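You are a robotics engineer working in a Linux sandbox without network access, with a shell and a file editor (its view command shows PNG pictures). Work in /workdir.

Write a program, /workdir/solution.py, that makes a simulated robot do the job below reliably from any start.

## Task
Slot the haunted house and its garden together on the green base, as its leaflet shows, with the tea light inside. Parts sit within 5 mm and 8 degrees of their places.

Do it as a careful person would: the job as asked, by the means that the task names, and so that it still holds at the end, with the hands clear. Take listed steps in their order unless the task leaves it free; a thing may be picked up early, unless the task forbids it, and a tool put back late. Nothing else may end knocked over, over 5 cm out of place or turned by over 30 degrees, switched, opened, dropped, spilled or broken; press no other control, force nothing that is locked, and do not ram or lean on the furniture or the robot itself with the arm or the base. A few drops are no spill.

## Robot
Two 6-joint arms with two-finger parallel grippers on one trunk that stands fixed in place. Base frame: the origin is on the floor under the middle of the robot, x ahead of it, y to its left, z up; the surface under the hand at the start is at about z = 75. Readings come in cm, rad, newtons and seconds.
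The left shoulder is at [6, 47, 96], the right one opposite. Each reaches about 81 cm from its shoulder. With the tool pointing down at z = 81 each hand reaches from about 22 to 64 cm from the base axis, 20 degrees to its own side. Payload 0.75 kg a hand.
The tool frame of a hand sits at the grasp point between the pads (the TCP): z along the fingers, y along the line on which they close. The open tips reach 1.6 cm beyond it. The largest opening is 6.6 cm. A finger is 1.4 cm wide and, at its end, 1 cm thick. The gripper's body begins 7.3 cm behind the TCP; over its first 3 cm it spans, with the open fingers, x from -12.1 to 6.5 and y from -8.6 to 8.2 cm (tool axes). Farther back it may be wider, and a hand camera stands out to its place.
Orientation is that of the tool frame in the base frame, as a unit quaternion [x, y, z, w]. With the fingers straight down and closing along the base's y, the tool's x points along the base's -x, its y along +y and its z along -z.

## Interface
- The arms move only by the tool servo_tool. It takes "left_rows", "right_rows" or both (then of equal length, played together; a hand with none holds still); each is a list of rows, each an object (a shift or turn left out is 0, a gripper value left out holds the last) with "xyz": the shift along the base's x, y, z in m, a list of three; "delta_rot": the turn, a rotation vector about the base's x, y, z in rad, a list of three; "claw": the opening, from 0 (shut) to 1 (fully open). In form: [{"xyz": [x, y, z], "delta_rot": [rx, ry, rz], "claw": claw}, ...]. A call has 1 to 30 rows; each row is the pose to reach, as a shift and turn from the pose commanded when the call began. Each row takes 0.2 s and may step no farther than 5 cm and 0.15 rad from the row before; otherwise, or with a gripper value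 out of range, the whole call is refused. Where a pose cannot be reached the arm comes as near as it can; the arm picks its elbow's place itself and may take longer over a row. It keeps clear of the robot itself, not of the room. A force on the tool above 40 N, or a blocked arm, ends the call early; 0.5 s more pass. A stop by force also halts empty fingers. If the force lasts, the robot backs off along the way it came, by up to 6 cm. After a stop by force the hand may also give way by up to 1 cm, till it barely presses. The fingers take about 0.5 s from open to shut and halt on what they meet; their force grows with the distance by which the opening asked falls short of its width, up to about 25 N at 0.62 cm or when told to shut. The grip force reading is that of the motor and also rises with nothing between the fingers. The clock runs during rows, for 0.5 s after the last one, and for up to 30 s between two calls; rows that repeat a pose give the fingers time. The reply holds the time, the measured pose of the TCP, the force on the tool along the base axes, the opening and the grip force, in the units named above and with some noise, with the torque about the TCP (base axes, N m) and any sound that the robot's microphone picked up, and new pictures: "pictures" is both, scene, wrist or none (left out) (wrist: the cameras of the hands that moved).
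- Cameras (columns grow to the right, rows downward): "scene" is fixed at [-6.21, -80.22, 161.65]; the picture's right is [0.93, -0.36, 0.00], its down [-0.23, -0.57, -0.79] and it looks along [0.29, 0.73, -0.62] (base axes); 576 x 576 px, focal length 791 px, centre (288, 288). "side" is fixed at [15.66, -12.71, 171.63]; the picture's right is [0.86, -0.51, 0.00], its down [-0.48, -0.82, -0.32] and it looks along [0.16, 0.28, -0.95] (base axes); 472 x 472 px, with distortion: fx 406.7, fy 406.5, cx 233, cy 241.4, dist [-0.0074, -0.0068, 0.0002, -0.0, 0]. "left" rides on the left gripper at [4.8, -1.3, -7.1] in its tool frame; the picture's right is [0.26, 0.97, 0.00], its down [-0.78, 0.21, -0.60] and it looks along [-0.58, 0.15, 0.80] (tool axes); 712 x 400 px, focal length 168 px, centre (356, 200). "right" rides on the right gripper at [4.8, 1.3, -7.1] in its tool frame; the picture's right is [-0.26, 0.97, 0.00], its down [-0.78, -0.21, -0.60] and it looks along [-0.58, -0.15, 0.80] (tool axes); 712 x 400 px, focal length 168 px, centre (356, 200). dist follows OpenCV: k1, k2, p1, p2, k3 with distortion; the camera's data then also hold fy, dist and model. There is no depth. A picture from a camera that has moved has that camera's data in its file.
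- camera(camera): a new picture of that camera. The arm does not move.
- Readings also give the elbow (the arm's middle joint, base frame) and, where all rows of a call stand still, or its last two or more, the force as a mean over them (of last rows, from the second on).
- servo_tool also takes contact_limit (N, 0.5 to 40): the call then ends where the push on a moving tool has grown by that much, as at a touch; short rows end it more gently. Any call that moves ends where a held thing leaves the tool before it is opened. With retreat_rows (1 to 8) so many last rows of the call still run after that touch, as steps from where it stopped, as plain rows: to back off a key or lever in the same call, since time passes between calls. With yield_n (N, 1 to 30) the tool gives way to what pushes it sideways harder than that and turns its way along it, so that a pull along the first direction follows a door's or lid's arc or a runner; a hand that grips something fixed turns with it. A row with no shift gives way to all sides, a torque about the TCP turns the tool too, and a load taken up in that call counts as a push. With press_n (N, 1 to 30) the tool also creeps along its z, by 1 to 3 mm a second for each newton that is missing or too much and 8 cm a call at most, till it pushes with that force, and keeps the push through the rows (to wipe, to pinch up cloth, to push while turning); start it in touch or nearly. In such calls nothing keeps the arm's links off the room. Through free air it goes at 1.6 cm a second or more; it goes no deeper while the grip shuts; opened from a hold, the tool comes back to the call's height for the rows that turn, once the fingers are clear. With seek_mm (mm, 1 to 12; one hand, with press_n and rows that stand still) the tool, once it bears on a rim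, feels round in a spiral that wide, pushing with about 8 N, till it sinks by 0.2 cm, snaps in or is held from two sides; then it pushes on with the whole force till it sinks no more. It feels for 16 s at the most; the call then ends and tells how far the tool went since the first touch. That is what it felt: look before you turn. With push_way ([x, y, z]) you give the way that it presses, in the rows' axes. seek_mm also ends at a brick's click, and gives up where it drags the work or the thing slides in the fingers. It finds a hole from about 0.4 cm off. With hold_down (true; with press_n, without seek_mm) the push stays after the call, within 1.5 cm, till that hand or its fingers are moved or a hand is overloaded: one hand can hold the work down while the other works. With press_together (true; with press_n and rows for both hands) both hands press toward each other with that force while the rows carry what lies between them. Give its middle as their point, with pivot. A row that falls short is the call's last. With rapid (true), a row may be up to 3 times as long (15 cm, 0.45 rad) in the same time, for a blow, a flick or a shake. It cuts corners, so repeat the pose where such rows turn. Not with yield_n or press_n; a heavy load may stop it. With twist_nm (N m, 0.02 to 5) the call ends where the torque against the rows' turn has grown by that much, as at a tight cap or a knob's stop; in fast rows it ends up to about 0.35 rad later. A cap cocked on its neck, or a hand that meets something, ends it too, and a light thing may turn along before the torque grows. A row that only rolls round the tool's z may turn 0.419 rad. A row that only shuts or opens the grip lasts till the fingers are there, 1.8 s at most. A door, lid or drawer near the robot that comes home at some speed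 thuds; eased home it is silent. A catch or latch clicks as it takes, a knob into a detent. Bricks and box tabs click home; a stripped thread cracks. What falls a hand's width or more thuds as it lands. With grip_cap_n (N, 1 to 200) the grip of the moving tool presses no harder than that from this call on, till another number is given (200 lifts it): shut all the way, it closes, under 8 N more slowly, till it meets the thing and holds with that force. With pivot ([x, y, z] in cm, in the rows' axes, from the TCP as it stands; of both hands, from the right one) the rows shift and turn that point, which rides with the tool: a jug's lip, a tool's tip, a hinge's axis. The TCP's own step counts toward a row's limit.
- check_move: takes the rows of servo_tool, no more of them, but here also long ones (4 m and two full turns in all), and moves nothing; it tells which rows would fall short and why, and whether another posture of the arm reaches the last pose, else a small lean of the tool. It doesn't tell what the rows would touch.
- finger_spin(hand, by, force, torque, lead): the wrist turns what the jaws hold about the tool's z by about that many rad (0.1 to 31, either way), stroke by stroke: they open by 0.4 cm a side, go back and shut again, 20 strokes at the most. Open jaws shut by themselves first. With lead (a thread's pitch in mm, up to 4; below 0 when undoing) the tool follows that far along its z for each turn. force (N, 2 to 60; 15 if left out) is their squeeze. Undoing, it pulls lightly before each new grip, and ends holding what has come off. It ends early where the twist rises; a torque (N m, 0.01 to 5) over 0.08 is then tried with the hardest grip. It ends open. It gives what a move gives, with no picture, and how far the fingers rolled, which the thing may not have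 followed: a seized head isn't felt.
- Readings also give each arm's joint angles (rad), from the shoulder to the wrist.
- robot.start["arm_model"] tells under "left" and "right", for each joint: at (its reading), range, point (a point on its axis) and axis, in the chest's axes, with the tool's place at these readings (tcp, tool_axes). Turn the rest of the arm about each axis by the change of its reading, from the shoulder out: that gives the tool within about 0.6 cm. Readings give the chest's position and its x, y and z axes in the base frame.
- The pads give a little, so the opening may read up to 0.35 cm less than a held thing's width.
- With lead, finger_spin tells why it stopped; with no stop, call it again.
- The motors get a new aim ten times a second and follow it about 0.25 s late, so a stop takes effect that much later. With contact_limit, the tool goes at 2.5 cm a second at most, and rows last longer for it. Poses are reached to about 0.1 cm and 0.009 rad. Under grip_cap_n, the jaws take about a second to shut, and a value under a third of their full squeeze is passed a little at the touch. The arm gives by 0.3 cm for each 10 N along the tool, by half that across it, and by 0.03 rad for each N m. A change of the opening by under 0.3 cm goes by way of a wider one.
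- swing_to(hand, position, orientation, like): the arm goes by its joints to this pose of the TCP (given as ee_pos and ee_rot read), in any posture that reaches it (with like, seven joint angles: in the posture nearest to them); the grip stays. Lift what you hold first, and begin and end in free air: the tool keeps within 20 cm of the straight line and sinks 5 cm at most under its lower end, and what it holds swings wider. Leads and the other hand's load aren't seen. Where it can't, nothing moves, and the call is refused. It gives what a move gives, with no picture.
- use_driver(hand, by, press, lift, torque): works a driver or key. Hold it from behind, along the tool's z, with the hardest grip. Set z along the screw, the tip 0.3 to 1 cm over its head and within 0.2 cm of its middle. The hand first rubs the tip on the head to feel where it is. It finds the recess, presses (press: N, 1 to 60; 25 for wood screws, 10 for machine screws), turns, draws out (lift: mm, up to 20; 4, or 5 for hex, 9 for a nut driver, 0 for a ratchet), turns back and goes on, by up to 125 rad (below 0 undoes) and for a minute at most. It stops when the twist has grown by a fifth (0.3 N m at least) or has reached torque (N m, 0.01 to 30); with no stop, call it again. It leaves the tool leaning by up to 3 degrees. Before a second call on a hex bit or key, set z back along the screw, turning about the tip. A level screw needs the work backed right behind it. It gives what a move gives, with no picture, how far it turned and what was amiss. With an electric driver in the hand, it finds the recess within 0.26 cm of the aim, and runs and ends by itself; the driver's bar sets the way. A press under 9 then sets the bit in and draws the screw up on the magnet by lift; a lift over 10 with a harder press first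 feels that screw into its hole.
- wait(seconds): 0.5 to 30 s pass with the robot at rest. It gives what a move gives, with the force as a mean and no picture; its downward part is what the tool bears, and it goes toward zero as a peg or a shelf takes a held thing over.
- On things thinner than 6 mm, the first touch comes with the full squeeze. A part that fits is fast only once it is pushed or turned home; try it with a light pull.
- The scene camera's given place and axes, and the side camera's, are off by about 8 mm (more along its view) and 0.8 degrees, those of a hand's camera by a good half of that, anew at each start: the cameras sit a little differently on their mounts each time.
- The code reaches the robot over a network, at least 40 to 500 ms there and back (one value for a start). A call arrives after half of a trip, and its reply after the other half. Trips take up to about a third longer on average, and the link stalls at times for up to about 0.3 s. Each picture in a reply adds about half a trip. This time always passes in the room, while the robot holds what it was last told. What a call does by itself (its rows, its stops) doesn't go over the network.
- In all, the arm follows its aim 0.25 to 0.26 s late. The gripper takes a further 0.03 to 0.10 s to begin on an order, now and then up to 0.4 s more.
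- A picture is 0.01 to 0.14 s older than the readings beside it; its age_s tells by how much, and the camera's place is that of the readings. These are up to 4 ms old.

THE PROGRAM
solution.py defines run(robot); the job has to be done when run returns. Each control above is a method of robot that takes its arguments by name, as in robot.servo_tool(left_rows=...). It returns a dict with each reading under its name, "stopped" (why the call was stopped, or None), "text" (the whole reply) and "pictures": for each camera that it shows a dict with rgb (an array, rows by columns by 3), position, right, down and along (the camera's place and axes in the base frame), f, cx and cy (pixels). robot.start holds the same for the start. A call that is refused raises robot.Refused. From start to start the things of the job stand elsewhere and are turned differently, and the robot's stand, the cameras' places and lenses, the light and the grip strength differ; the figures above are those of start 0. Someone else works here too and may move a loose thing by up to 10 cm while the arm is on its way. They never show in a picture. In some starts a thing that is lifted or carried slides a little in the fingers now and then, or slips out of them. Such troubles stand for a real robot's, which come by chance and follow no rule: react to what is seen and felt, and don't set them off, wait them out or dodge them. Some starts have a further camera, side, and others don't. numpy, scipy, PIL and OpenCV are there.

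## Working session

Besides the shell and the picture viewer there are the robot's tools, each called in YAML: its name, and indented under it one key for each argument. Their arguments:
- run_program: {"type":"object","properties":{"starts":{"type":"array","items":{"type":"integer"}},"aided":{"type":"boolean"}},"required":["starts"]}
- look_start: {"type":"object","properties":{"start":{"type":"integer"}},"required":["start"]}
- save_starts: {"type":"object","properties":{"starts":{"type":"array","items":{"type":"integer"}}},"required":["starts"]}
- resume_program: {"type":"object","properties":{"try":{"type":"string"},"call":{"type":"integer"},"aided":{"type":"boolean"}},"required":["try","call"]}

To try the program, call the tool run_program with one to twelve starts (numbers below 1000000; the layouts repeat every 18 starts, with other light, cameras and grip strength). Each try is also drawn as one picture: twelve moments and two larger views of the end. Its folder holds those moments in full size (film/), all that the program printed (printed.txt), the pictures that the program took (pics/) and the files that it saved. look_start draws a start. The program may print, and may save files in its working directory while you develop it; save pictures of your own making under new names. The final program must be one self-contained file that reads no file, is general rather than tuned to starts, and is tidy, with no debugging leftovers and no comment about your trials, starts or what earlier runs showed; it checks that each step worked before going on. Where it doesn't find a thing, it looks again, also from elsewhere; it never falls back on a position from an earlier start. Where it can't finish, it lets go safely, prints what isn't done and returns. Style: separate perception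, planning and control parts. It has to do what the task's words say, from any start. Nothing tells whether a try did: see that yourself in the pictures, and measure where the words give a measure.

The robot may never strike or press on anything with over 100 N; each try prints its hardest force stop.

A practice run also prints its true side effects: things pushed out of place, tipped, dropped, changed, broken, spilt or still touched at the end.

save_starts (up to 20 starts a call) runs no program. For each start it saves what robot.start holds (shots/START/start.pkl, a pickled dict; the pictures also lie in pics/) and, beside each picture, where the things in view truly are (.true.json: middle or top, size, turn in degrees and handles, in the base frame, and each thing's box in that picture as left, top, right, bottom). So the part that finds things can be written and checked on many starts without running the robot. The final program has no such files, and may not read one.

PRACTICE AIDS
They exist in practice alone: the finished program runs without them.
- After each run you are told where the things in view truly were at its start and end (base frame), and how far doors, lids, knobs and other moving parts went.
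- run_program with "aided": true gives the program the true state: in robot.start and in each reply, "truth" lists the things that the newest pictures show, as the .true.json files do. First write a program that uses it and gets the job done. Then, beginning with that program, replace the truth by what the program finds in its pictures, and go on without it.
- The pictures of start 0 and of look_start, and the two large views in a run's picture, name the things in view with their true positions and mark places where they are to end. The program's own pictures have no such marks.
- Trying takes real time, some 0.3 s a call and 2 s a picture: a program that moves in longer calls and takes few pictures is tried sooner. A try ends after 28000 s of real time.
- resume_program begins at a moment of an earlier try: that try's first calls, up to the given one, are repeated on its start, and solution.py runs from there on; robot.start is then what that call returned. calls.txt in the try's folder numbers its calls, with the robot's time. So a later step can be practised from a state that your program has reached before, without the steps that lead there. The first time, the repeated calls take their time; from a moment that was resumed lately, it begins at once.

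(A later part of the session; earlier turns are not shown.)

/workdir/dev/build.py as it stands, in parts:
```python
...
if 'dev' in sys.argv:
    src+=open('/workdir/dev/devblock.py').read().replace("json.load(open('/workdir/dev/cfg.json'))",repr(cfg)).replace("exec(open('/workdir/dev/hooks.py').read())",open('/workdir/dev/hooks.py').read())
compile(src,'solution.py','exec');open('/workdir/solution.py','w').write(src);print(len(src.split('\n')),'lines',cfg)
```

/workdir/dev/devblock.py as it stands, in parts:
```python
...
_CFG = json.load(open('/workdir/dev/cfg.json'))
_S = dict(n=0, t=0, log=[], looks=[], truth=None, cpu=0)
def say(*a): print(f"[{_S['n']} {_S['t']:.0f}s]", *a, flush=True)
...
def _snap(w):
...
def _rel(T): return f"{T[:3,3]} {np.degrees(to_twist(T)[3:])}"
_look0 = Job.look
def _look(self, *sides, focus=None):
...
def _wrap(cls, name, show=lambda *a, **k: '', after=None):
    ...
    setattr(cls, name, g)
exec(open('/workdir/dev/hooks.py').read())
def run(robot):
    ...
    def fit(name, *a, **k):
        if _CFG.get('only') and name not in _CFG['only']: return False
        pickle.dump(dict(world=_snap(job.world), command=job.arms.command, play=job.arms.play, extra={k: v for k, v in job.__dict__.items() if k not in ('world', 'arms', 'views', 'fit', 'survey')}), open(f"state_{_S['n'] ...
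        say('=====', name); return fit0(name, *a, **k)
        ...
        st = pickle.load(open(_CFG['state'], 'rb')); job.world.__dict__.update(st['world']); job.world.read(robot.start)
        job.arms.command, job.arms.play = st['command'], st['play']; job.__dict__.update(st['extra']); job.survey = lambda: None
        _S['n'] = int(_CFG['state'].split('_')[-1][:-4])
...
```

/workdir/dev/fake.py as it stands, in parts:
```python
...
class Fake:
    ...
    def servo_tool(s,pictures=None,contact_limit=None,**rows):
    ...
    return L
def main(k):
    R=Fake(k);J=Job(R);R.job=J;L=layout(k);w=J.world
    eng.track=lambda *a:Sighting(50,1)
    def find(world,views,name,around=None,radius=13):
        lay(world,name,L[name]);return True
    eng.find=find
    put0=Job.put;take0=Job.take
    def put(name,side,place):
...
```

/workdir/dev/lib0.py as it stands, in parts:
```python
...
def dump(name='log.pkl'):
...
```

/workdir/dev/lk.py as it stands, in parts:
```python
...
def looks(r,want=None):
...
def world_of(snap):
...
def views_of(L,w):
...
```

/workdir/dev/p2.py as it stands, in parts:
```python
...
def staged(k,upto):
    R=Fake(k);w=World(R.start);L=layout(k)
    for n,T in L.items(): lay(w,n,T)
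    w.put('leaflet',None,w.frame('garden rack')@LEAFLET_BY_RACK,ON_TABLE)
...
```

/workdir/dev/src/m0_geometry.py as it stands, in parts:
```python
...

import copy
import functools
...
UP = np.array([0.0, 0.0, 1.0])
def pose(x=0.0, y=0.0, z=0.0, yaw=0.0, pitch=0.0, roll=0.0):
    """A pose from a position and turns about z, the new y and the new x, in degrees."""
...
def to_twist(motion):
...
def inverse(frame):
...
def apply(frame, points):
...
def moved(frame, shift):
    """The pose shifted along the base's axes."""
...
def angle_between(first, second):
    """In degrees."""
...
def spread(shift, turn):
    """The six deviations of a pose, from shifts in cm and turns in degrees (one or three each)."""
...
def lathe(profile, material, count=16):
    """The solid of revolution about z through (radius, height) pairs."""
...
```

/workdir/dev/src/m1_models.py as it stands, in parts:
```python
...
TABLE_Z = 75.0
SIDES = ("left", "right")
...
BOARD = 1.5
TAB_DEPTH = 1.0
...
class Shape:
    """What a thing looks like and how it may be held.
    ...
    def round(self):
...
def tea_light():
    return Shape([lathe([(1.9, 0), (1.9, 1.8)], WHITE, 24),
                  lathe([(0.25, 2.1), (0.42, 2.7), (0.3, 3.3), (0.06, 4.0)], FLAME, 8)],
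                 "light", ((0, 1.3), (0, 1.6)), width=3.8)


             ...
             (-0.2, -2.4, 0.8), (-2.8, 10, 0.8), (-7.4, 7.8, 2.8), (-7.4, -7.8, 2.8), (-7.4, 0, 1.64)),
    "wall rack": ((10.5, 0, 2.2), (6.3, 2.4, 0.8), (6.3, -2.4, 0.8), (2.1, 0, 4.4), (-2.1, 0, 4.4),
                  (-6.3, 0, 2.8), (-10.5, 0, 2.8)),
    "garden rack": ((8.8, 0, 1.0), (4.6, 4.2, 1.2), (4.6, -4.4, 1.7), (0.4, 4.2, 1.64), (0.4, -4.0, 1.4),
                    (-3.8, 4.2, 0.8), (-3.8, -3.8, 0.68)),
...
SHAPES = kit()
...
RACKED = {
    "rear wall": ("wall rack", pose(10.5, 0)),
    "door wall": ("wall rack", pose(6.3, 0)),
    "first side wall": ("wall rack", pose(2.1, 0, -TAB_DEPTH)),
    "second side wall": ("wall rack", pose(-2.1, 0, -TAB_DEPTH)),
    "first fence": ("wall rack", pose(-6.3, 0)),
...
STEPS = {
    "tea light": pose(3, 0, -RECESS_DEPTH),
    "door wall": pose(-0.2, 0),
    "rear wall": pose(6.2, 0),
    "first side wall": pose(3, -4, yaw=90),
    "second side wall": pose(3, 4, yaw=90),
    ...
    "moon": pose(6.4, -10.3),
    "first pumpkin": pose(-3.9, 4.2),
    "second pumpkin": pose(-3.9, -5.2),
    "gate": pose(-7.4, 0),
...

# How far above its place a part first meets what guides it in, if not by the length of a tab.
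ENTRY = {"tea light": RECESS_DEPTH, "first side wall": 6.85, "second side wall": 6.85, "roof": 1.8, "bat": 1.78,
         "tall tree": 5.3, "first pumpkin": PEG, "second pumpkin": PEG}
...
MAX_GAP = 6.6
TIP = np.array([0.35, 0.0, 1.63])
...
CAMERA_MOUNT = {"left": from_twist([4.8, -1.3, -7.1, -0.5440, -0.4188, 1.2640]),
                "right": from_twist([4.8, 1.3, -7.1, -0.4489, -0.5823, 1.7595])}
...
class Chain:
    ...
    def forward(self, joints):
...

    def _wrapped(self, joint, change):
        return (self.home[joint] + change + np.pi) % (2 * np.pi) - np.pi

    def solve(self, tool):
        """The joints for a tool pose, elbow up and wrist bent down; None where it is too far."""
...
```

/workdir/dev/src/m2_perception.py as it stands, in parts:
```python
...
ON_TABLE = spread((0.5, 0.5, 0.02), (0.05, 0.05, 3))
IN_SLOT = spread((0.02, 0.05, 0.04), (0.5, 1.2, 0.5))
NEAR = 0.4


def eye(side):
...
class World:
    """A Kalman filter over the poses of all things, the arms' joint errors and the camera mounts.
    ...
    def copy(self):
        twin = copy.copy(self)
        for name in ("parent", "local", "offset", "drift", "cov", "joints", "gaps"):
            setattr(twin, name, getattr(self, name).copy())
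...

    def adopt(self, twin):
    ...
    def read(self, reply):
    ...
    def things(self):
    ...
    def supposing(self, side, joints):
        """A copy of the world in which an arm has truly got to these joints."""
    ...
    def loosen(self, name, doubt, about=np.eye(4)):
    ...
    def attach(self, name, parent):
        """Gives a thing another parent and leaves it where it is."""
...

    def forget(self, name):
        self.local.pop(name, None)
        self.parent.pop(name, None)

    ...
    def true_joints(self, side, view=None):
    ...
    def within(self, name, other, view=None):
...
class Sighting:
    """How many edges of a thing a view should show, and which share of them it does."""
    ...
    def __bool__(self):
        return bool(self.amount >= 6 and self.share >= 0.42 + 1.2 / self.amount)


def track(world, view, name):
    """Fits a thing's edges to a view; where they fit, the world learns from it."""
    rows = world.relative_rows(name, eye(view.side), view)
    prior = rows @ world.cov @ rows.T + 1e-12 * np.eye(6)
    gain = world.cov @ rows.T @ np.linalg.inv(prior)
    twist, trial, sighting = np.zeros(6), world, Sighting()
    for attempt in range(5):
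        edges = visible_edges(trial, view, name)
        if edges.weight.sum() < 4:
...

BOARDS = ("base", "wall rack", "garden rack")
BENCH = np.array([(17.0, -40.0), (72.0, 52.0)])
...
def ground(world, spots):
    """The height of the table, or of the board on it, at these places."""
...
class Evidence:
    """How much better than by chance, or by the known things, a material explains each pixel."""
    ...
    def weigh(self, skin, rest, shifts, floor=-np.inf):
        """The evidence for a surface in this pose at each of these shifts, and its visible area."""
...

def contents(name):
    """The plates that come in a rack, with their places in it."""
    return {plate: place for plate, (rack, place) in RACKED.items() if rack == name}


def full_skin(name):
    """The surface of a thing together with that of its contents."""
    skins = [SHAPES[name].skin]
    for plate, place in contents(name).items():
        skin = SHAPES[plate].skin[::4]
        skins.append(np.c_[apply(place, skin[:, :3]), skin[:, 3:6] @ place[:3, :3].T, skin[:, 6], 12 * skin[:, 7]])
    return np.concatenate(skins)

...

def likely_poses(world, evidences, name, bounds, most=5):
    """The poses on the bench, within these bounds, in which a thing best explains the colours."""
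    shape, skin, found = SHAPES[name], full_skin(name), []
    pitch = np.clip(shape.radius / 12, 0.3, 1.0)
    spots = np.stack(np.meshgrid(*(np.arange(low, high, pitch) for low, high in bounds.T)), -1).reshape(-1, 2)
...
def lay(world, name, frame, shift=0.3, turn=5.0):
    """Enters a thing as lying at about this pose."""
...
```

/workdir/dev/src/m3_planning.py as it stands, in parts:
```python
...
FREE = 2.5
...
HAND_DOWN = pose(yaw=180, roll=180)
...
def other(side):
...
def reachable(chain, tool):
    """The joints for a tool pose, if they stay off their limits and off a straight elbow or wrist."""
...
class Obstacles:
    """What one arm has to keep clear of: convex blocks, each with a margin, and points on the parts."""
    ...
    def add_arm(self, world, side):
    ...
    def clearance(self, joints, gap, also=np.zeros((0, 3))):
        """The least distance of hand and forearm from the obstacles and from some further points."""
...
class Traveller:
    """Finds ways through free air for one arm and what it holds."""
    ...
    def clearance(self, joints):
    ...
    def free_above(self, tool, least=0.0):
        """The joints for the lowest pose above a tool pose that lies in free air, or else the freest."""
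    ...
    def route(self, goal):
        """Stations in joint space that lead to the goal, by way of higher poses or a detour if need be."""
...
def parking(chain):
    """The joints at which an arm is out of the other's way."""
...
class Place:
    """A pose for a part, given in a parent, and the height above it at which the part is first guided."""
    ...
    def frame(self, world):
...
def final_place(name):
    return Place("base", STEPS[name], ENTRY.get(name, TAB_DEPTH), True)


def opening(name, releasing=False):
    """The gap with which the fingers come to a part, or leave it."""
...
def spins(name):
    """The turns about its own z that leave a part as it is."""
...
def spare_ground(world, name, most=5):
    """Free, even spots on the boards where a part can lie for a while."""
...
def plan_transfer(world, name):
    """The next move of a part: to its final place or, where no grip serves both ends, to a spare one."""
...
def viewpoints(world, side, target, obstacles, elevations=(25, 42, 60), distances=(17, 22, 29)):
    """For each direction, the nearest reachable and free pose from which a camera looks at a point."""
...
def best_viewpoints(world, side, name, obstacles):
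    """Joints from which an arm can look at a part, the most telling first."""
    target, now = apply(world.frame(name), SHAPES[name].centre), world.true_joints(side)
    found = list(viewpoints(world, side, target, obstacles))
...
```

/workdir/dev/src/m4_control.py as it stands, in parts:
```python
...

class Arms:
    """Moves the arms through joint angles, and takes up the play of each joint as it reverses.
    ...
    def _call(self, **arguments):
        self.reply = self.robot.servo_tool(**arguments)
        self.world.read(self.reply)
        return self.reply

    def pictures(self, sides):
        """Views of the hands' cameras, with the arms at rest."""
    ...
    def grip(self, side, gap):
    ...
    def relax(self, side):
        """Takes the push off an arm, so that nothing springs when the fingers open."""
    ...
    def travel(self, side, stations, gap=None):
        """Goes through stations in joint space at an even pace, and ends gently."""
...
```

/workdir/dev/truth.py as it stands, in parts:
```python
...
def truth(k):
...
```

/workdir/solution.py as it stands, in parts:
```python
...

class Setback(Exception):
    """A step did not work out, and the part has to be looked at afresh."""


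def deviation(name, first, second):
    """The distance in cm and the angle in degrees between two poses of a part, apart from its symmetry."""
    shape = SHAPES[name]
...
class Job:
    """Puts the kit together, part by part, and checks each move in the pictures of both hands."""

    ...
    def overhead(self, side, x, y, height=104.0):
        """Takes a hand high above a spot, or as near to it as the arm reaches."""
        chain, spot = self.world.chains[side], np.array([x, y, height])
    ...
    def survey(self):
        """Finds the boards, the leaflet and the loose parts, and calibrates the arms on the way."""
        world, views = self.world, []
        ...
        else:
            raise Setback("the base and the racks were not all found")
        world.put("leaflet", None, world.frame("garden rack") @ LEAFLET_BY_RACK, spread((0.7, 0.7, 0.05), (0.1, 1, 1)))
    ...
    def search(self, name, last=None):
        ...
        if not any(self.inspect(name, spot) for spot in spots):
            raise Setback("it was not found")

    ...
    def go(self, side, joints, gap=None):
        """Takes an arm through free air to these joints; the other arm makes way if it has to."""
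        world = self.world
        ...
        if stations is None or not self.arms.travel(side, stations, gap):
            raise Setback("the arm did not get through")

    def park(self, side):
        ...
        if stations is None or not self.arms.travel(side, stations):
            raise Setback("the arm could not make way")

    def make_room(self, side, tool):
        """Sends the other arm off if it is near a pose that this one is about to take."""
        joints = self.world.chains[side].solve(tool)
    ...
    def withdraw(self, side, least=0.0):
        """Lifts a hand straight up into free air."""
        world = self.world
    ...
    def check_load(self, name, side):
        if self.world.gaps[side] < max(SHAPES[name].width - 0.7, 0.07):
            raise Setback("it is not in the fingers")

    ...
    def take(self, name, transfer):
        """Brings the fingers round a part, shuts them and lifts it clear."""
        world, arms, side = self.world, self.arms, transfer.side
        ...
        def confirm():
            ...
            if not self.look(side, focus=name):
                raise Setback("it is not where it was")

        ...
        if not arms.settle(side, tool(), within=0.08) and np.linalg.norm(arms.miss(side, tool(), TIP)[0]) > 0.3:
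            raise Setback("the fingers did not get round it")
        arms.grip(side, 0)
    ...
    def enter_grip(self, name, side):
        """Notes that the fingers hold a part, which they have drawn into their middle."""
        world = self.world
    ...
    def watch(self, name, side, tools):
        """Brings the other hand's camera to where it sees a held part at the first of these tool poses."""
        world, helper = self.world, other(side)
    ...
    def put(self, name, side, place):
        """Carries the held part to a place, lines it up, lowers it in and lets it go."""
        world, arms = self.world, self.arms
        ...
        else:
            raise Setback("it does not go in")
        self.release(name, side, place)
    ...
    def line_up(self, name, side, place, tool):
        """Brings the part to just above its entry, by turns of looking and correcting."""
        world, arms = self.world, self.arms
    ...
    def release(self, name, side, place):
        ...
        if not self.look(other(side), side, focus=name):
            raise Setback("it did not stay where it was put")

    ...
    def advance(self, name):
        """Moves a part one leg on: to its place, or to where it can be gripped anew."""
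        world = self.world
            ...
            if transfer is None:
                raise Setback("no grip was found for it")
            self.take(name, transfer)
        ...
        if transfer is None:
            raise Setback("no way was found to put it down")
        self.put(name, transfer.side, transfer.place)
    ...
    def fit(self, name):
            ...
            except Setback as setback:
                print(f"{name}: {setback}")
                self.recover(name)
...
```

```bash
cd /workdir; python3 - <<'E'
import sys;sys.path.insert(0,'dev')
from truth import truth
for k in range(18):
    T=truth(k);g=lambda n:[t for t in T if n in t['name']]
    G=(g('moon')[0]['centre'][0]-8.8,g('moon')[0]['centre'][1]);l=g('lawn')[0]
    print(k,'rack %.1f %.1f'%G,'base rel %.1f %.1f yaw %.0f'%(l['centre'][0]-G[0],l['centre'][1]-G[1],l['yaw']+90),[(round(t['centre'][0]-G[0],1),round(t['centre'][1]-G[1],1),t['centre'][2],t['yaw'],t['tilt']) for t in g('pumpkin')])
E
cat > dev/b4.py <<'E'
import sys;sys.path.insert(0,'dev')
from lk import *
Ls=list(looks(10,[8,11,19,22,27,44,48]))
for h,r,dz in ((1.8,1.9,0),(1.7,1.9,0),(1.7,1.9,-.15),(1.6,1.9,-.15),(1.6,1.9,-.3),(1.6,1.85,-.15),(1.5,1.9,-.3),(1.6,1.9,0)):
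    SHAPES['tea light']=Shape([lathe([(r,0),(r,h)],WHITE,24),lathe([(0.25,2.1+dz),(0.42,2.7+dz),(0.3,3.3+dz),(0.06,4.0+dz)],FLAME,8)],"light",((0,1.3),),width=3.8)
    out=[]
    for L in Ls:
        w=world_of(L['after']);w.loosen('tea light',spread(.15,1.5))
        s=[track(w,v,'tea light') for v in views_of(L,w)]
        out.append('%s z%.2f'%('/'.join('%.2f'%x.share for x in s),w.within('tea light','base')[2,3]))
    print(h,r,dz,' | '.join(out))
E
python3 dev/b4.py; python3 dev/lk.py 10 11,27l,27r 2 both 4
```

```text
0 rack 39.6 -14.0 base rel -6.7 22.3 yaw -2 [(12.2, 18.3, 76.8, -88.0, 0), (-13.2, -7.0, 76.8, 132.0, 0)]
1 rack 49.6 -14.0 base rel -7.1 24.5 yaw -7 [(-18.4, -10.6, 76.3, 67.0, 48), (4.5, -10.5, 76.8, -38.0, 0)]
2 rack 44.6 -14.0 base rel -6.7 24.9 yaw 6 [(11.6, -11.8, 76.8, -94.0, 0), (-15.6, -1.8, 76.8, 98.0, 0)]
3 rack 39.6 -9.0 base rel -6.9 25.2 yaw 2 [(-15.5, -6.5, 76.8, -108.0, 0), (8.0, -10.3, 76.3, 131.0, 48)]
4 rack 44.6 -9.0 base rel -7.1 23.0 yaw 4 [(15.6, -1.7, 76.8, -122.0, 0), (11.8, 9.5, 76.8, 57.0, 0)]
5 rack 49.6 -14.0 base rel -7.0 26.0 yaw 0 [(15.7, -9.5, 76.4, -99.0, 47), (14.0, 6.0, 76.3, -96.0, 104)]
6 rack 34.6 -9.0 base rel -6.2 25.5 yaw 0 [(-14.7, 4.8, 76.3, 129.0, 48), (-0.4, -11.6, 76.8, 35.0, 0)]
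7 rack 44.6 -14.0 base rel -7.3 25.3 yaw 6 [(12.3, -10.1, 76.8, 4.0, 0), (-15.2, -0.9, 76.4, -94.0, 116)]
8 rack 39.6 -14.0 base rel -8.0 24.4 yaw -3 [(-15.1, 1.2, 76.8, 52.0, 0), (16.6, -1.9, 76.3, -75.0, 48)]
9 rack 44.6 -14.0 base rel -7.0 26.9 yaw -5 [(-8.1, -9.7, 76.8, -168.0, 0), (-13.7, 3.4, 76.8, -56.0, 0)]
10 rack 39.6 -14.0 base rel -7.4 25.8 yaw -5 [(-11.5, -11.5, 76.3, 158.0, 48), (-14.7, -2.0, 76.8, 86.0, 0)]
11 rack 39.6 -14.0 base rel -6.4 24.8 yaw -2 [(-4.9, -9.6, 76.8, 166.0, 0), (8.3, 17.9, 76.8, 13.0, 0)]
12 rack 44.6 -9.0 base rel -7.5 24.4 yaw 1 [(-15.6, 5.4, 76.8, 111.0, 0), (-15.5, -4.7, 76.8, 129.0, 0)]
13 rack 39.6 -9.0 base rel -7.8 27.9 yaw 2 [(-12.5, 7.2, 76.8, 121.0, 0), (-13.1, -4.3, 76.8, -136.0, 0)]
14 rack 49.6 -14.0 base rel -8.3 25.5 yaw -1 [(3.7, -10.8, 76.8, -154.0, 0), (-16.0, -0.9, 76.8, 108.0, 0)]
15 rack 39.6 -14.0 base rel -8.1 27.3 yaw 0 [(8.6, -12.0, 76.8, 152.0, 0), (0.2, -11.9, 76.8, 125.0, 0)]
16 rack 49.6 -14.0 base rel -5.9 23.0 yaw 1 [(-15.3, 4.1, 76.8, -151.0, 0), (-17.2, -3.7, 76.8, -64.0, 0)]
17 rack 44.6 -14.0 base rel -6.2 25.5 yaw 0 [(12.7, -6.6, 76.8, -59.0, 0), (-15.5, 1.5, 76.8, -85.0, 0)]
1.8 1.9 0 0.92 z-1.86 | 0.89 z-1.78 | 0.75 z2.38 | 0.86/0.75 z3.77 | 0.76/0.65 z0.40 | 0.86/0.71 z-0.49 | 0.83/0.81 z-0.63
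1.7 1.9 0 0.91 z-1.77 | 0.89 z-1.67 | 0.75 z2.49 | 0.86/0.77 z3.86 | 0.77/0.67 z0.50 | 0.86/0.71 z-0.40 | 0.86/0.78 z-0.55
1.7 1.9 -0.15 0.92 z-1.77 | 0.89 z-1.67 | 0.74 z2.49 | 0.86/0.75 z3.86 | 0.77/0.65 z0.49 | 0.86/0.72 z-0.40 | 0.86/0.81 z-0.52
1.6 1.9 -0.15 0.91 z-1.67 | 0.89 z-1.56 | 0.75 z2.61 | 0.83/0.74 z3.96 | 0.73/0.66 z0.58 | 0.86/0.70 z-0.30 | 0.89/0.81 z-0.46
1.6 1.9 -0.3 0.92 z-1.67 | 0.89 z-1.56 | 0.74 z2.61 | 0.83/0.74 z3.96 | 0.73/0.65 z0.58 | 0.87/0.68 z-0.29 | 0.88/0.82 z-0.41
1.6 1.85 -0.15 0.91 z-1.38 | 0.89 z-1.37 | 0.73 z2.79 | 0.83/0.73 z4.08 | 0.76/0.65 z0.70 | 0.88/0.65 z-0.16 | 0.89/0.79 z-0.36
1.5 1.9 -0.3 0.91 z-1.57 | 0.89 z-1.45 | 0.73 z2.72 | 0.80/0.73 z4.04 | 0.73/0.66 z0.66 | 0.88/0.69 z-0.20 | 0.88/0.83 z-0.34
1.6 1.9 0 0.91 z-1.67 | 0.88 z-1.57 | 0.77 z2.61 | 0.83/0.76 z3.95 | 0.73/0.67 z0.58 | 0.86/0.69 z-0.29 | 0.87/0.79 z-0.47
```

View /workdir/dev/a.png

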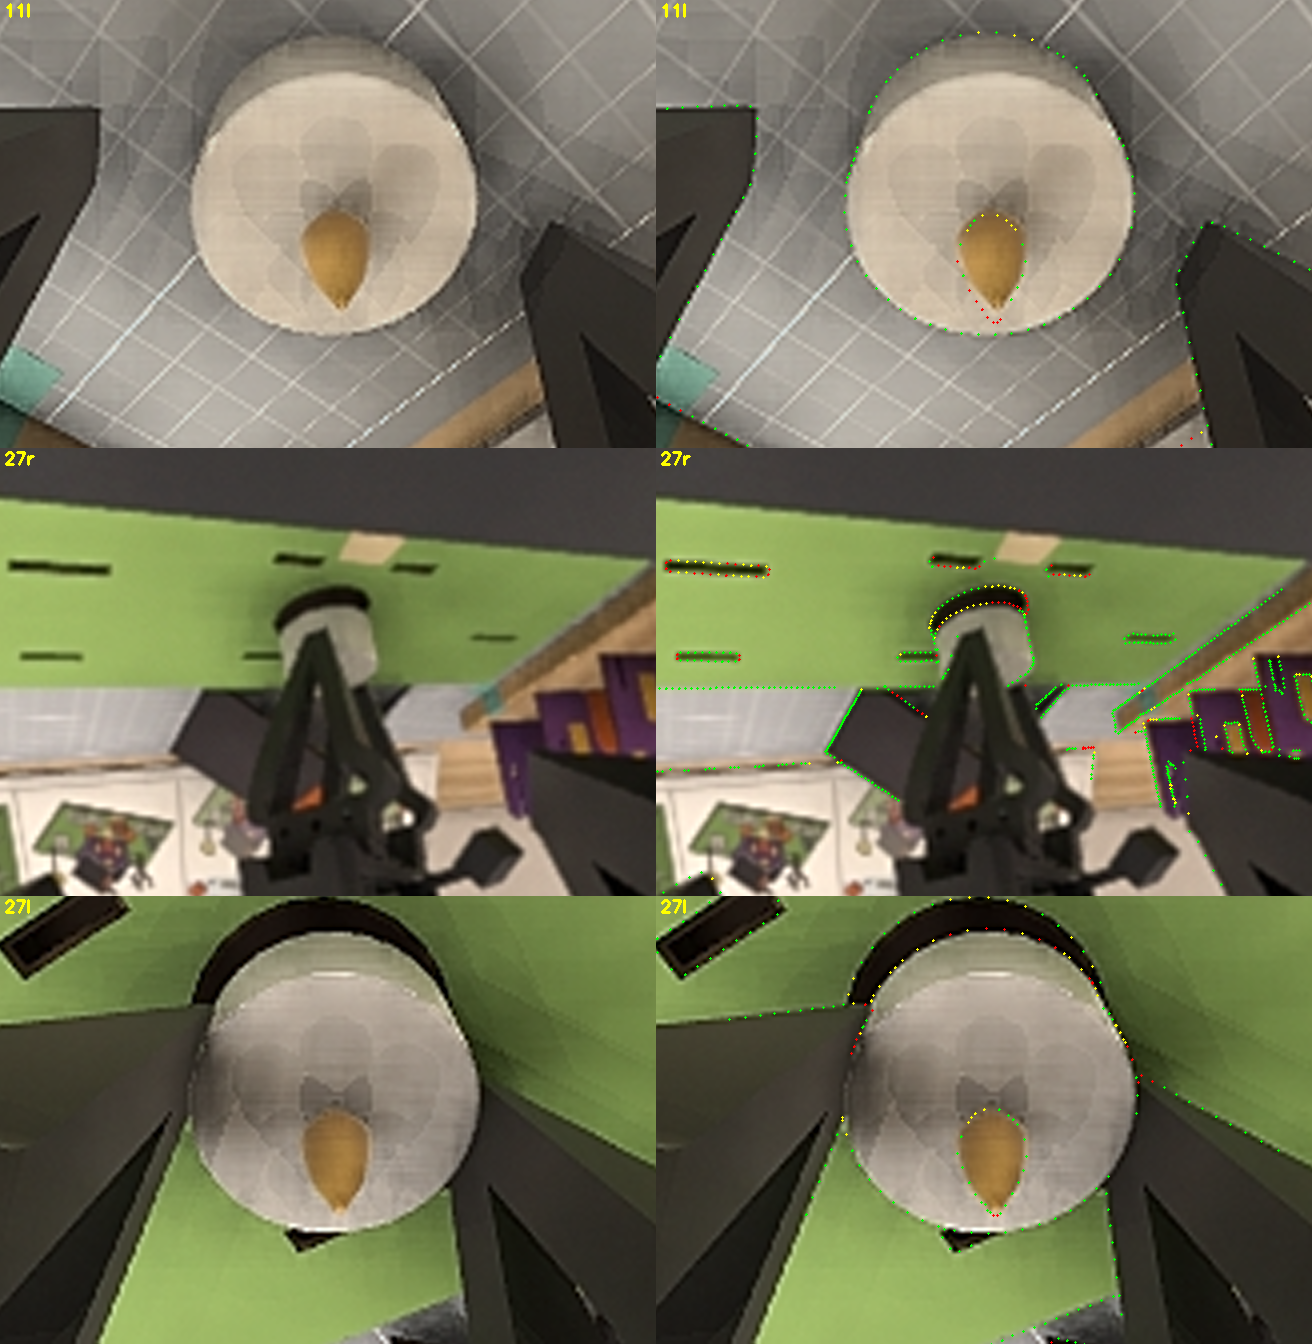

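```bash
cd /workdir; cp -r dev/src dev/bak/src2; python3 - <<'E'
import re
def sub(path,a,b,cnt=1):
    s=open(path).read();assert s.count(a)>=1,(path,a);assert cnt!=1 or s.count(a)==1,(path,a,s.count(a));open(path,'w').write(s.replace(a,b))
m1='dev/src/m1_models.py';m2='dev/src/m2_perception.py';m3='dev/src/m3_planning.py';m4='dev/src/m4_control.py'
sub(m1,'''lathe([(1.9, 0), (1.9, 1.8)], WHITE, 24),
                  lathe([(0.25, 2.1), (0.42, 2.7), (0.3, 3.3), (0.06, 4.0)], FLAME, 8)]''','''lathe([(1.88, 0), (1.88, 1.68)], WHITE, 24),
                  lathe([(0.25, 1.95), (0.42, 2.55), (0.3, 3.15), (0.06, 3.8)], FLAME, 8)]''')
sub(m1,'''# How far above its place''','''# The parts that are set on another part, and those that have to wait for another one.
SUPPORT = {"bat": "roof", "tall tree": "forked tree"}
NEEDS = {**dict(zip(list(STEPS)[1:7], STEPS)), **SUPPORT}

# How far above its place''')
# perception
sub(m2,'''IN_SLOT = spread((0.02, 0.05, 0.04), (0.5, 1.2, 0.5))
''','''IN_SLOT = spread((0.02, 0.05, 0.04), (0.5, 1.2, 0.5))
SEATED = spread(0.06, 0.8)
''')
sub(m2,'''        return bool(self.amount >= 6 and self.share >= 0.42 + 1.2 / self.amount)
''','''        return bool(self.amount >= 6 and self.share >= 0.42 + 1.2 / self.amount)

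    @property
    def clear(self):
        return bool(self) and self.share > 0.62


def pooled(sightings):
    amount = sum(sighting.amount for sighting in sightings)
    return Sighting(amount, sum(sighting.amount * sighting.share for sighting in sightings) / (amount + 1e-9))
''')
sub(m2,'''BOARDS = ("base"''','''def pinch_frame(world, name):
    """The tool's axes at the finger tips, in the frame of a held part."""
    return inverse(world.local[name]) @ pose(*TIP)


def measure_grip(world, views, name):
    """Finds how a part sits in the fingers, where it may have slid or turned. Returns whether it was seen."""
    pinch, best = pinch_frame(world, name), (0.0, None)
    across = 2.0 if SHAPES[name].round else 0.3
    for turn, slack in ((0, 1), (0, 3), (-20, 3), (20, 3), (-40, 3), (40, 3)):
        trial = world.copy()
        trial.local[name] = world.local[name] @ pinch @ pose(pitch=turn) @ inverse(pinch)
        trial.loosen(name, slack * spread((0.2, 0.01, 0.2), (across, 3, across)), pinch)
        sightings = [track(trial, view, name) for view in views]
        if any(sightings):
            best = max(best, (pooled(sightings).share - 0.04 * slack, trial), key=lambda entry: entry[0])
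            if pooled(sightings).clear:
                break
    if best[1] is not None:
        world.adopt(best[1])
    return best[1] is not None


BOARDS = ("base"''')
sub(m2,'''def contents(name):
    """The plates that come in a rack, with their places in it."""
    return {plate: place for plate, (rack, place) in RACKED.items() if rack == name}


def full_skin(name):
    """The surface of a thing together with that of its contents."""
    skins = [SHAPES[name].skin]
    for plate, place in contents(name).items():
        skin = SHAPES[plate].skin[::4]
''','''def contents(world, name):
    """The parts that stand in a board, or that come in it, with their places."""
    if name in world.local:
        return {part: world.local[part] for part in world.things() if world.parent[part] == name}
    return {plate: place for plate, (rack, place) in RACKED.items() if rack == name}


def full_skin(name, riders):
    """The surface of a thing together with that of its contents."""
    skins = [SHAPES[name].skin]
    for part, place in riders.items():
        skin = SHAPES[part].skin[::4]
''')
sub(m2,'''def likely_poses(world, evidences, name, bounds, most=5):
    """The poses on the bench, within these bounds, in which a thing best explains the colours."""
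    shape, skin, found = SHAPES[name], full_skin(name), []
''','''def likely_poses(world, evidences, name, skin, bounds, most=5):
    """The poses on the bench, within these bounds, in which a thing best explains the colours."""
    shape, found = SHAPES[name], []
''')
s=open(m2).read()
s=s[:s.index('''    for plate, place in contents(name).items():
        if plate not in world.local:''')]+'''

def overlaps(world, name):
    """Whether a thing lies where another of its kind does."""
    centres = {thing: apply(world.frame(thing), SHAPES[thing].centre)
               for thing in world.things() if SHAPES[thing] is SHAPES[name]}
    return any(np.linalg.norm(centre - centres[name]) < 2 for thing, centre in centres.items() if thing != name)


def find(world, views, name, around=None, guesses=()):
    """Searches views for a thing and enters it if it is there.

    It is sought lying on the bench, near `around` or anywhere, and at each (parent, pose) of `guesses`.
    """
    shape, riders, blank = SHAPES[name], contents(world, name), world.copy()
    for thing in (name, *riders):
        blank.forget(thing)
    bounds = BENCH if around is None else np.clip(around[:2] + [[-13], [13]], *BENCH)
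    skin, evidences, best = full_skin(name, riders), [Evidence(blank, view) for view in views], (0.0, None)
    lying = [(None, frame) for frame in likely_poses(blank, evidences, name, skin, bounds)]
    for parent, local in [*guesses, *lying]:
        trial = blank.copy()
        if parent is None:
            lay(trial, name, local, np.clip(shape.radius / 16, 0.3, 1.0), 12 if shape.round else 4)
        else:
            trial.put(name, parent, local, spread(0.25, 3))
        for part, place in riders.items():
            trial.put(part, name, place, IN_SLOT)
        sightings = [track(trial, view, name) for view in views]
        amount = pooled(sightings).amount
        matched = sum(sighting.amount * sighting.share for sighting in sightings if sighting)
        for evidence in evidences:
            evidence.camera = trial.frame(eye(evidence.view.side), evidence.view)
        total, area = sum(evidence.weigh(skin, trial.frame(name), np.zeros((1, 3)))[:, 0] for evidence in evidences)
        if matched > max(0.45 * amount, 4 * shape.radius) and total > 0.3 * area and not overlaps(trial, name):
            best = max(best, (total * matched / amount, trial), key=lambda entry: entry[0])
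    if best[1] is not None:
        world.adopt(best[1])
    return best[1] is not None
'''
open(m2,'w').write(s)
sub(m2,'''    def forget(self, name):
''','''    def swap(self, first, second):
        """Exchanges the names of two things that are alike."""
        for table in (self.parent, self.local, self.index):
            table[first], table[second] = table[second], table[first]

    def centre(self, name):
        return apply(self.frame(name), SHAPES[name].centre)

    def forget(self, name):
''')
sub(m2,'''("parent", "local", "offset",''','''("parent", "local", "index", "offset",''')
sub(m2,'''    centres = {thing: apply(world.frame(thing), SHAPES[thing].centre)
               for thing in world.things() if SHAPES[thing] is SHAPES[name]}
    return any(np.linalg.norm(centre - centres[name]) < 2 for thing, centre in centres.items() if thing != name)
''','''    return any(np.linalg.norm(world.centre(thing) - world.centre(name)) < 2
               for thing in world.things() if thing != name and SHAPES[thing] is SHAPES[name])
''')
# planning
sub(m3,'''    return Place("base", STEPS[name], ENTRY.get(name, TAB_DEPTH), True)
''','''    parent = SUPPORT.get(name, "base")
    return Place(parent, inverse(STEPS.get(parent, np.eye(4))) @ STEPS[name], ENTRY.get(name, TAB_DEPTH), True)
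''')
sub(m3,'''target, now = apply(world.frame(name), SHAPES[name].centre), world.true_joints(side)''','''target, now = world.centre(name), world.true_joints(side)''')
s=open(m3).read()
s+='''

def search_viewpoint(world, side, spot, taken):
    """Joints from which an arm looks closely down at a spot, away from the camera places already taken."""
    chain, now = world.chains[side], world.true_joints(side)

    def cost(joints):
        camera = apply(chain.forward(joints), CAMERA_MOUNT[side][:3, 3])
        apart = min([np.linalg.norm(camera - place) for place in taken] + [14])
        return np.abs(joints - now).max() - apart / 3 + np.linalg.norm(camera - spot) / 3

    obstacles = Obstacles(world, side, with_other_arm=False)
    return min(viewpoints(world, side, spot, obstacles, (45, 60, 75), (15, 19, 26)), key=cost, default=None)
'''
open(m3,'w').write(s)
sub(m4,'''class Arms:''','''class Setback(Exception):
    """A step did not work out, and the part has to be looked at afresh."""


class Arms:''')
sub(m4,'''        self.reply = self.robot.servo_tool(**arguments)
''','''        try:
            self.reply = self.robot.servo_tool(**arguments)
        except self.robot.Refused as refusal:
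            raise Setback(f"a move was refused ({refusal})") from refusal
''')
E
cat > dev/src/m5_job.py <<'E'


# ==================================================================================================
# The job
# ==================================================================================================

LEAFLET_BY_RACK = pose(15.8, 23.8, -BOARD)
PUMPKINS = ("first pumpkin", "second pumpkin")
LOOSE = ("roof", "tea light", *PUMPKINS)
ATTEMPTS = 8

AT_TIPS = pose(*TIP)
GRASP_TOLERANCE = spread((0.2, 0.12, 0.15), (1.5, 3, 1.5))
PLATE_TOLERANCE = spread((0.07, 0.12, 0.2), (1.2, 1.5, 1.0))
ROUND_TOLERANCE = spread((0.08, 0.08, 0.2), (2.5, 2.5, 30))
HOVER = 0.35


def deviation(name, first, second):
    """The distance in cm and the angle in degrees between two poses of a part, apart from its symmetry."""
    shape = SHAPES[name]
    distance = np.linalg.norm(apply(first, shape.centre) - apply(second, shape.centre))
    if shape.round:
        return distance, angle_between(first[:3, 2], second[:3, 2])
    return distance, min(np.degrees(np.linalg.norm(to_twist(inverse(first @ spin) @ second)[3:]))
                         for spin in spins(name))


class Job:
    """Puts the kit together, part by part, and checks each move in the pictures of both hands."""

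    def __init__(self, robot):
        self.world = World(robot.start)
        self.arms = Arms(robot, self.world)
        self.views, self.sightings = [], {}
        self.stations = {name: [] for name in SHAPES}

    # ---- Looking -----------------------------------------------------------------------------

    def look(self, *sides, focus=None):
        """Takes pictures and updates the world from them, the part in focus last."""
        world = self.world
        self.views, self.sightings = self.arms.pictures(sides), {name: [] for name in [*SHAPES, *SIDES]}
        for view in self.views:
            for name in [view.side, *world.things(), other(view.side)]:
                if name != focus and world.parent.get(name) not in SIDES:
                    self.sightings[name].append(track(world, view, name))
        if focus:
            self.sightings[focus] = [track(world, view, focus) for view in self.views]

    def confirm(self, name):
        """Whether the newest views show a thing. One that they don't show clearly is sought in them anew."""
        world, sightings = self.world, self.sightings[name]
        return (any(sighting.clear for sighting in sightings) or
                find(world, self.views, name, world.centre(name), [(world.parent[name], world.local[name])]) or
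                any(sightings))

    def look_at_load(self, name, *sides):
        """Measures how a part sits in the fingers."""
        self.check_load(name)
        self.look(*sides)
        return measure_grip(self.world, self.views, name)

    def overhead(self, side, x, y, height=104.0):
        """Takes a hand high above a spot, or as near to it as the arm reaches."""
        chain, spot = self.world.chains[side], np.array([x, y, height])
        while (joints := reachable(chain, moved(HAND_DOWN, spot))) is None:
            spot += 0.08 * (chain.forward(parking(chain))[:3, 3] - spot)
        self.go(side, joints, MAX_GAP)

    def survey(self):
        """Finds the boards, the leaflet and the loose parts, and calibrates the arms on the way."""
        world, views = self.world, []
        for spots in (((31, 26), (31, -16)), ((44, 24), (46, -14)), ((38, 12), (36, -28)), ((30, 40), (36, -4))):
            for side, spot in reversed(list(zip(SIDES, spots))):
                self.overhead(side, *spot)
            self.look(*SIDES)
            views += self.views
            for name in BOARDS:
                if name not in world.local:
                    find(world, views[-4:], name)
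            if all(name in world.local for name in BOARDS) and len(views) > 2:
                break
        else:
            raise Setback("the base and the racks were not all found")
        world.put("leaflet", None, world.frame("garden rack") @ LEAFLET_BY_RACK, spread((0.7, 0.7, 0.05), (0.1, 1, 1)))
        for view in views:
            track(world, view, "leaflet")
        for name in LOOSE:
            find(world, views[-4:], name)
        for name in LOOSE:
            if name not in world.local:
                self.search(name)

    def inspect(self, name, spot):
        """Looks at a spot from two sides with a free hand, and searches it for a thing."""
        world, views = self.world, []
        free = [side for side in SIDES if not world.held(side)]
        for side in sorted(free * 2, key=lambda side: np.linalg.norm(world.chains[side].shoulder - spot)):
            taken = [world.frame(eye(view.side), view)[:3, 3] for view in views]
            if len(views) < 2 and (joints := search_viewpoint(world, side, spot, taken)) is not None:
                self.go(side, joints, MAX_GAP)
                self.look(side)
                views += self.views
        guesses = [(world.parent[name], world.local[name])] if name in world.local else []
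        guesses += [*self.stations[name][-2:], *([RACKED[name]] if name in RACKED else [])]
        return bool(views) and find(world, views, name, spot, guesses)

    def search(self, name, last=None):
        """Looks for a thing where it last was, and then all over the bench. Returns whether it is found."""
        world = self.world
        spots = [apply(world.frame(board), (x, y, 0)) for board, x, y in (
            ("garden rack", -12, 0), ("garden rack", 12, 12), ("garden rack", 9, -8), ("garden rack", -8, -10),
            ("base", 12, 7), ("base", -4, 0), ("wall rack", 9, 0), ("wall rack", -9, 0))]
        if last is not None:
            spots = [last, *sorted(spots, key=lambda spot: np.linalg.norm((spot - last)[:2]))]
        return any(self.inspect(name, spot) for spot in spots)

    # ---- Moving ------------------------------------------------------------------------------

    def go(self, side, joints, gap=None):
        """Takes an arm through free air to these joints; the other arm makes way if it has to."""
        world = self.world
        if joints is None:
            raise Setback("the place is out of reach")
        traveller = Traveller(world, side, gap)
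        unhindered = Traveller(world, side, gap, with_other_arm=False).clearance(joints)
        stations = traveller.route(joints) if traveller.clearance(joints) >= min(unhindered, FREE) else None
        if stations is None:
            self.park(other(side))
            stations = Traveller(world, side, gap).route(joints)
        if stations is None or not self.arms.travel(side, stations, gap):
            raise Setback("the arm did not get through")

    def park(self, side):
        stations = Traveller(self.world, side).route(parking(self.world.chains[side]))
        if stations is None or not self.arms.travel(side, stations):
            raise Setback("the arm could not make way")

    def make_room(self, side, tool):
        """Sends the other arm off if it is near a pose that this one is about to take."""
        world, joints = self.world, self.world.chains[side].solve(tool)
        if joints is None:
            raise Setback("the place is out of reach")
        obstacles = Obstacles(world.supposing(side, joints), other(side))
        if obstacles.clearance(world.true_joints(other(side)), world.gaps[other(side)]) < FREE - 0.5:
            self.park(other(side))

    def withdraw(self, side, least=0.0):
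        """Lifts a hand straight up into free air."""
        world = self.world
        start = world.frame(side)
        joints = Traveller(world, side, with_other_arm=False).free_above(start, least)
        if joints is not None:
            top = world.chains[side].forward(joints)
            if top[2, 3] - start[2, 3] > 0.2:
                self.arms.line(side, top)

    def in_fingers(self, name):
        world = self.world
        return world.parent[name] in SIDES and world.gaps[world.parent[name]] > max(SHAPES[name].width - 0.9, 0.07)

    def check_load(self, name):
        if not self.in_fingers(name):
            raise Setback("it is not in the fingers")

    # ---- Taking ------------------------------------------------------------------------------

    def take(self, name, transfer):
        """Brings the fingers round a part, shuts them and lifts it clear."""
        world, arms, side = self.world, self.arms, transfer.side
        source, centre = world.frame(name), world.centre(name)
        planned = transfer.source @ transfer.grip

        def tool():
            if SHAPES[name].round:
                return moved(planned, world.centre(name) - centre)
            return world.frame(name) @ inverse(source) @ planned

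        def watch_part():
            if world.parent[name] is None:
                lay(world, name, world.frame(name), 0.2, 2)
            self.look(side, focus=name)
            if not self.confirm(name):
                raise Setback("it is not where it was")
            distance, angle = deviation(name, world.frame(name), source)
            if distance > 1.0 or angle > 14:
                raise Setback("it lies otherwise than it did")

        self.make_room(side, planned)
        self.go(side, Traveller(world, side, opening(name), False).free_above(planned, 2), opening(name))
        watch_part()
        top = apply(world.frame(name), SHAPES[name].corners)[:, 2].max() - apply(tool(), TIP)[2]
        arms.settle(side, moved(tool(), (top + 0.6) * UP), AT_TIPS, 2 * GRASP_TOLERANCE, 3)
        if not arms.line(side, tool(), 0.5, contact_limit=15):
            raise Setback("the fingers met something")
        if world.parent[name] is None:
            watch_part()
        if arms.settle(side, tool(), AT_TIPS, GRASP_TOLERANCE) > 3:
            raise Setback("the fingers did not get round it")
        self.stations[name].append((world.parent[name], world.local[name]))
        arms.grip(side, 0)
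        self.enter_grip(name, side)
        self.check_load(name)
        arms.line(side, moved(world.frame(side), 1.6 * UP), 0.4)
        self.withdraw(side)

    def enter_grip(self, name, side):
        """Notes that the fingers hold a part, which they have drawn into their middle."""
        world = self.world
        world.attach(name, side)
        middle = SHAPES[name].centre if SHAPES[name].round else pinch_frame(world, name)[:3, 3] * [0, 1, 1]
        world.local[name] = moved(world.local[name], [0, -apply(world.local[name], middle)[1], 0])
        world.loosen(name, spread((0.1, 0.04, 0.1), (1.5, 3, 1.5)), pinch_frame(world, name))

    # ---- Putting -----------------------------------------------------------------------------

    def put(self, name, side, place):
        """Carries the held part to a place, lines it up, lowers it in and lets it go."""
        world, arms = self.world, self.arms

        def tool(height):
            return moved(place.frame(world), height * UP) @ inverse(world.local[name])

        self.make_room(side, tool(0))
        self.go(side, Traveller(world, side, with_other_arm=False).free_above(tool(place.entry), 2))
        self.check_load(name)
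        self.watch(name, side, [tool(place.entry + HOVER), tool(0)])
        for attempt in range(4):
            self.line_up(name, side, place, tool)
            self.lower(name, side, place, (0.85 if place.final else 0.4) + 0.3 * attempt)
            if self.sits(name, side, place):
                return self.release(name, side, place)
            arms.relax(side)
            arms.line(side, moved(world.frame(side), (place.entry + 1.0 - self.height(name, place)) * UP), 0.5)
        raise Setback("it does not go in")

    def watch(self, name, side, tools):
        """Brings the other hand's camera to where it sees a held part at the first of these tool poses."""
        world, helper = self.world, other(side)
        postures = [world.chains[side].solve(tool) for tool in tools]
        if any(joints is None for joints in postures):
            raise Setback("the place is out of reach")
        twins, obstacles = [world.supposing(side, joints) for joints in postures], Obstacles(world, helper)
        for twin in twins:
            obstacles.add_arm(twin, side)
        for joints in best_viewpoints(twins[0], helper, name, obstacles)[:4]:
            stations = Traveller(world, helper, MAX_GAP).route(joints)
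            if stations is not None and self.arms.travel(helper, stations, MAX_GAP):
                return
        self.park(helper)

    def height(self, name, place):
        return self.world.frame(name)[2, 3] - place.frame(self.world)[2, 3]

    def line_up(self, name, side, place, tool):
        """Brings the part to just above its entry, by turns of looking and correcting."""
        world, arms, shape = self.world, self.arms, SHAPES[name]
        tolerance = (ROUND_TOLERANCE if shape.round else PLATE_TOLERANCE) * (1 if place.entry else 2)
        board, before = "base" if place.final else place.parent, place.frame(world)
        for attempt in range(5):
            if not self.look_at_load(name, *([side] if attempt % 2 else [other(side), side])) and attempt > 1:
                raise Setback("it is not seen in the fingers")
            if not self.confirm(board):
                self.search(board, world.centre(board))
            if np.linalg.norm((place.frame(world) - before)[:3, 3]) > 1.5:
                raise Setback("its place has moved")
            foot = world.local[name] @ pose(z=shape.foot[1])
            aim = tool(place.entry + HOVER)
            miss = arms.miss(side, aim, foot)
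            if np.linalg.norm(miss[:2]) > 0.5 or np.abs(miss / tolerance)[3:].max() > 4:
                arms.settle(side, tool(max(self.height(name, place), place.entry + 1.0)), foot, 3 * tolerance, 2)
            if arms.settle(side, aim, foot, tolerance) < 1.5 and np.abs(miss / tolerance).max() < 4:
                return

    def lower(self, name, side, place, push):
        """Lowers the part straight down till it goes no further, aiming `push` cm beyond where it is."""
        start, top = self.world.frame(side), self.height(name, place)
        height = aimed = top
        while aimed > -push:
            guided = 1.2 < height < place.entry - 0.7
            aimed = max(height - (min(2.5, height - 0.3) if guided else max(push, 0.85)), -push)
            free = self.arms.line(side, moved(start, (aimed - top) * UP), 0.4, True, contact_limit=5 + 12 * push)
            self.check_load(name)
            before, height = height, self.height(name, place)
            if not free or before - height < 0.12:
                return

    def sits(self, name, side, place):
        """Whether the held part is home. The push may have shifted the base a little."""
        world = self.world
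        world.loosen("base", spread((0.05, 0.05, 0.005), (0.01, 0.01, 0.2)))
        self.look_at_load(name, other(side), side)
        distance, angle = deviation(name, world.frame(name), place.frame(world))
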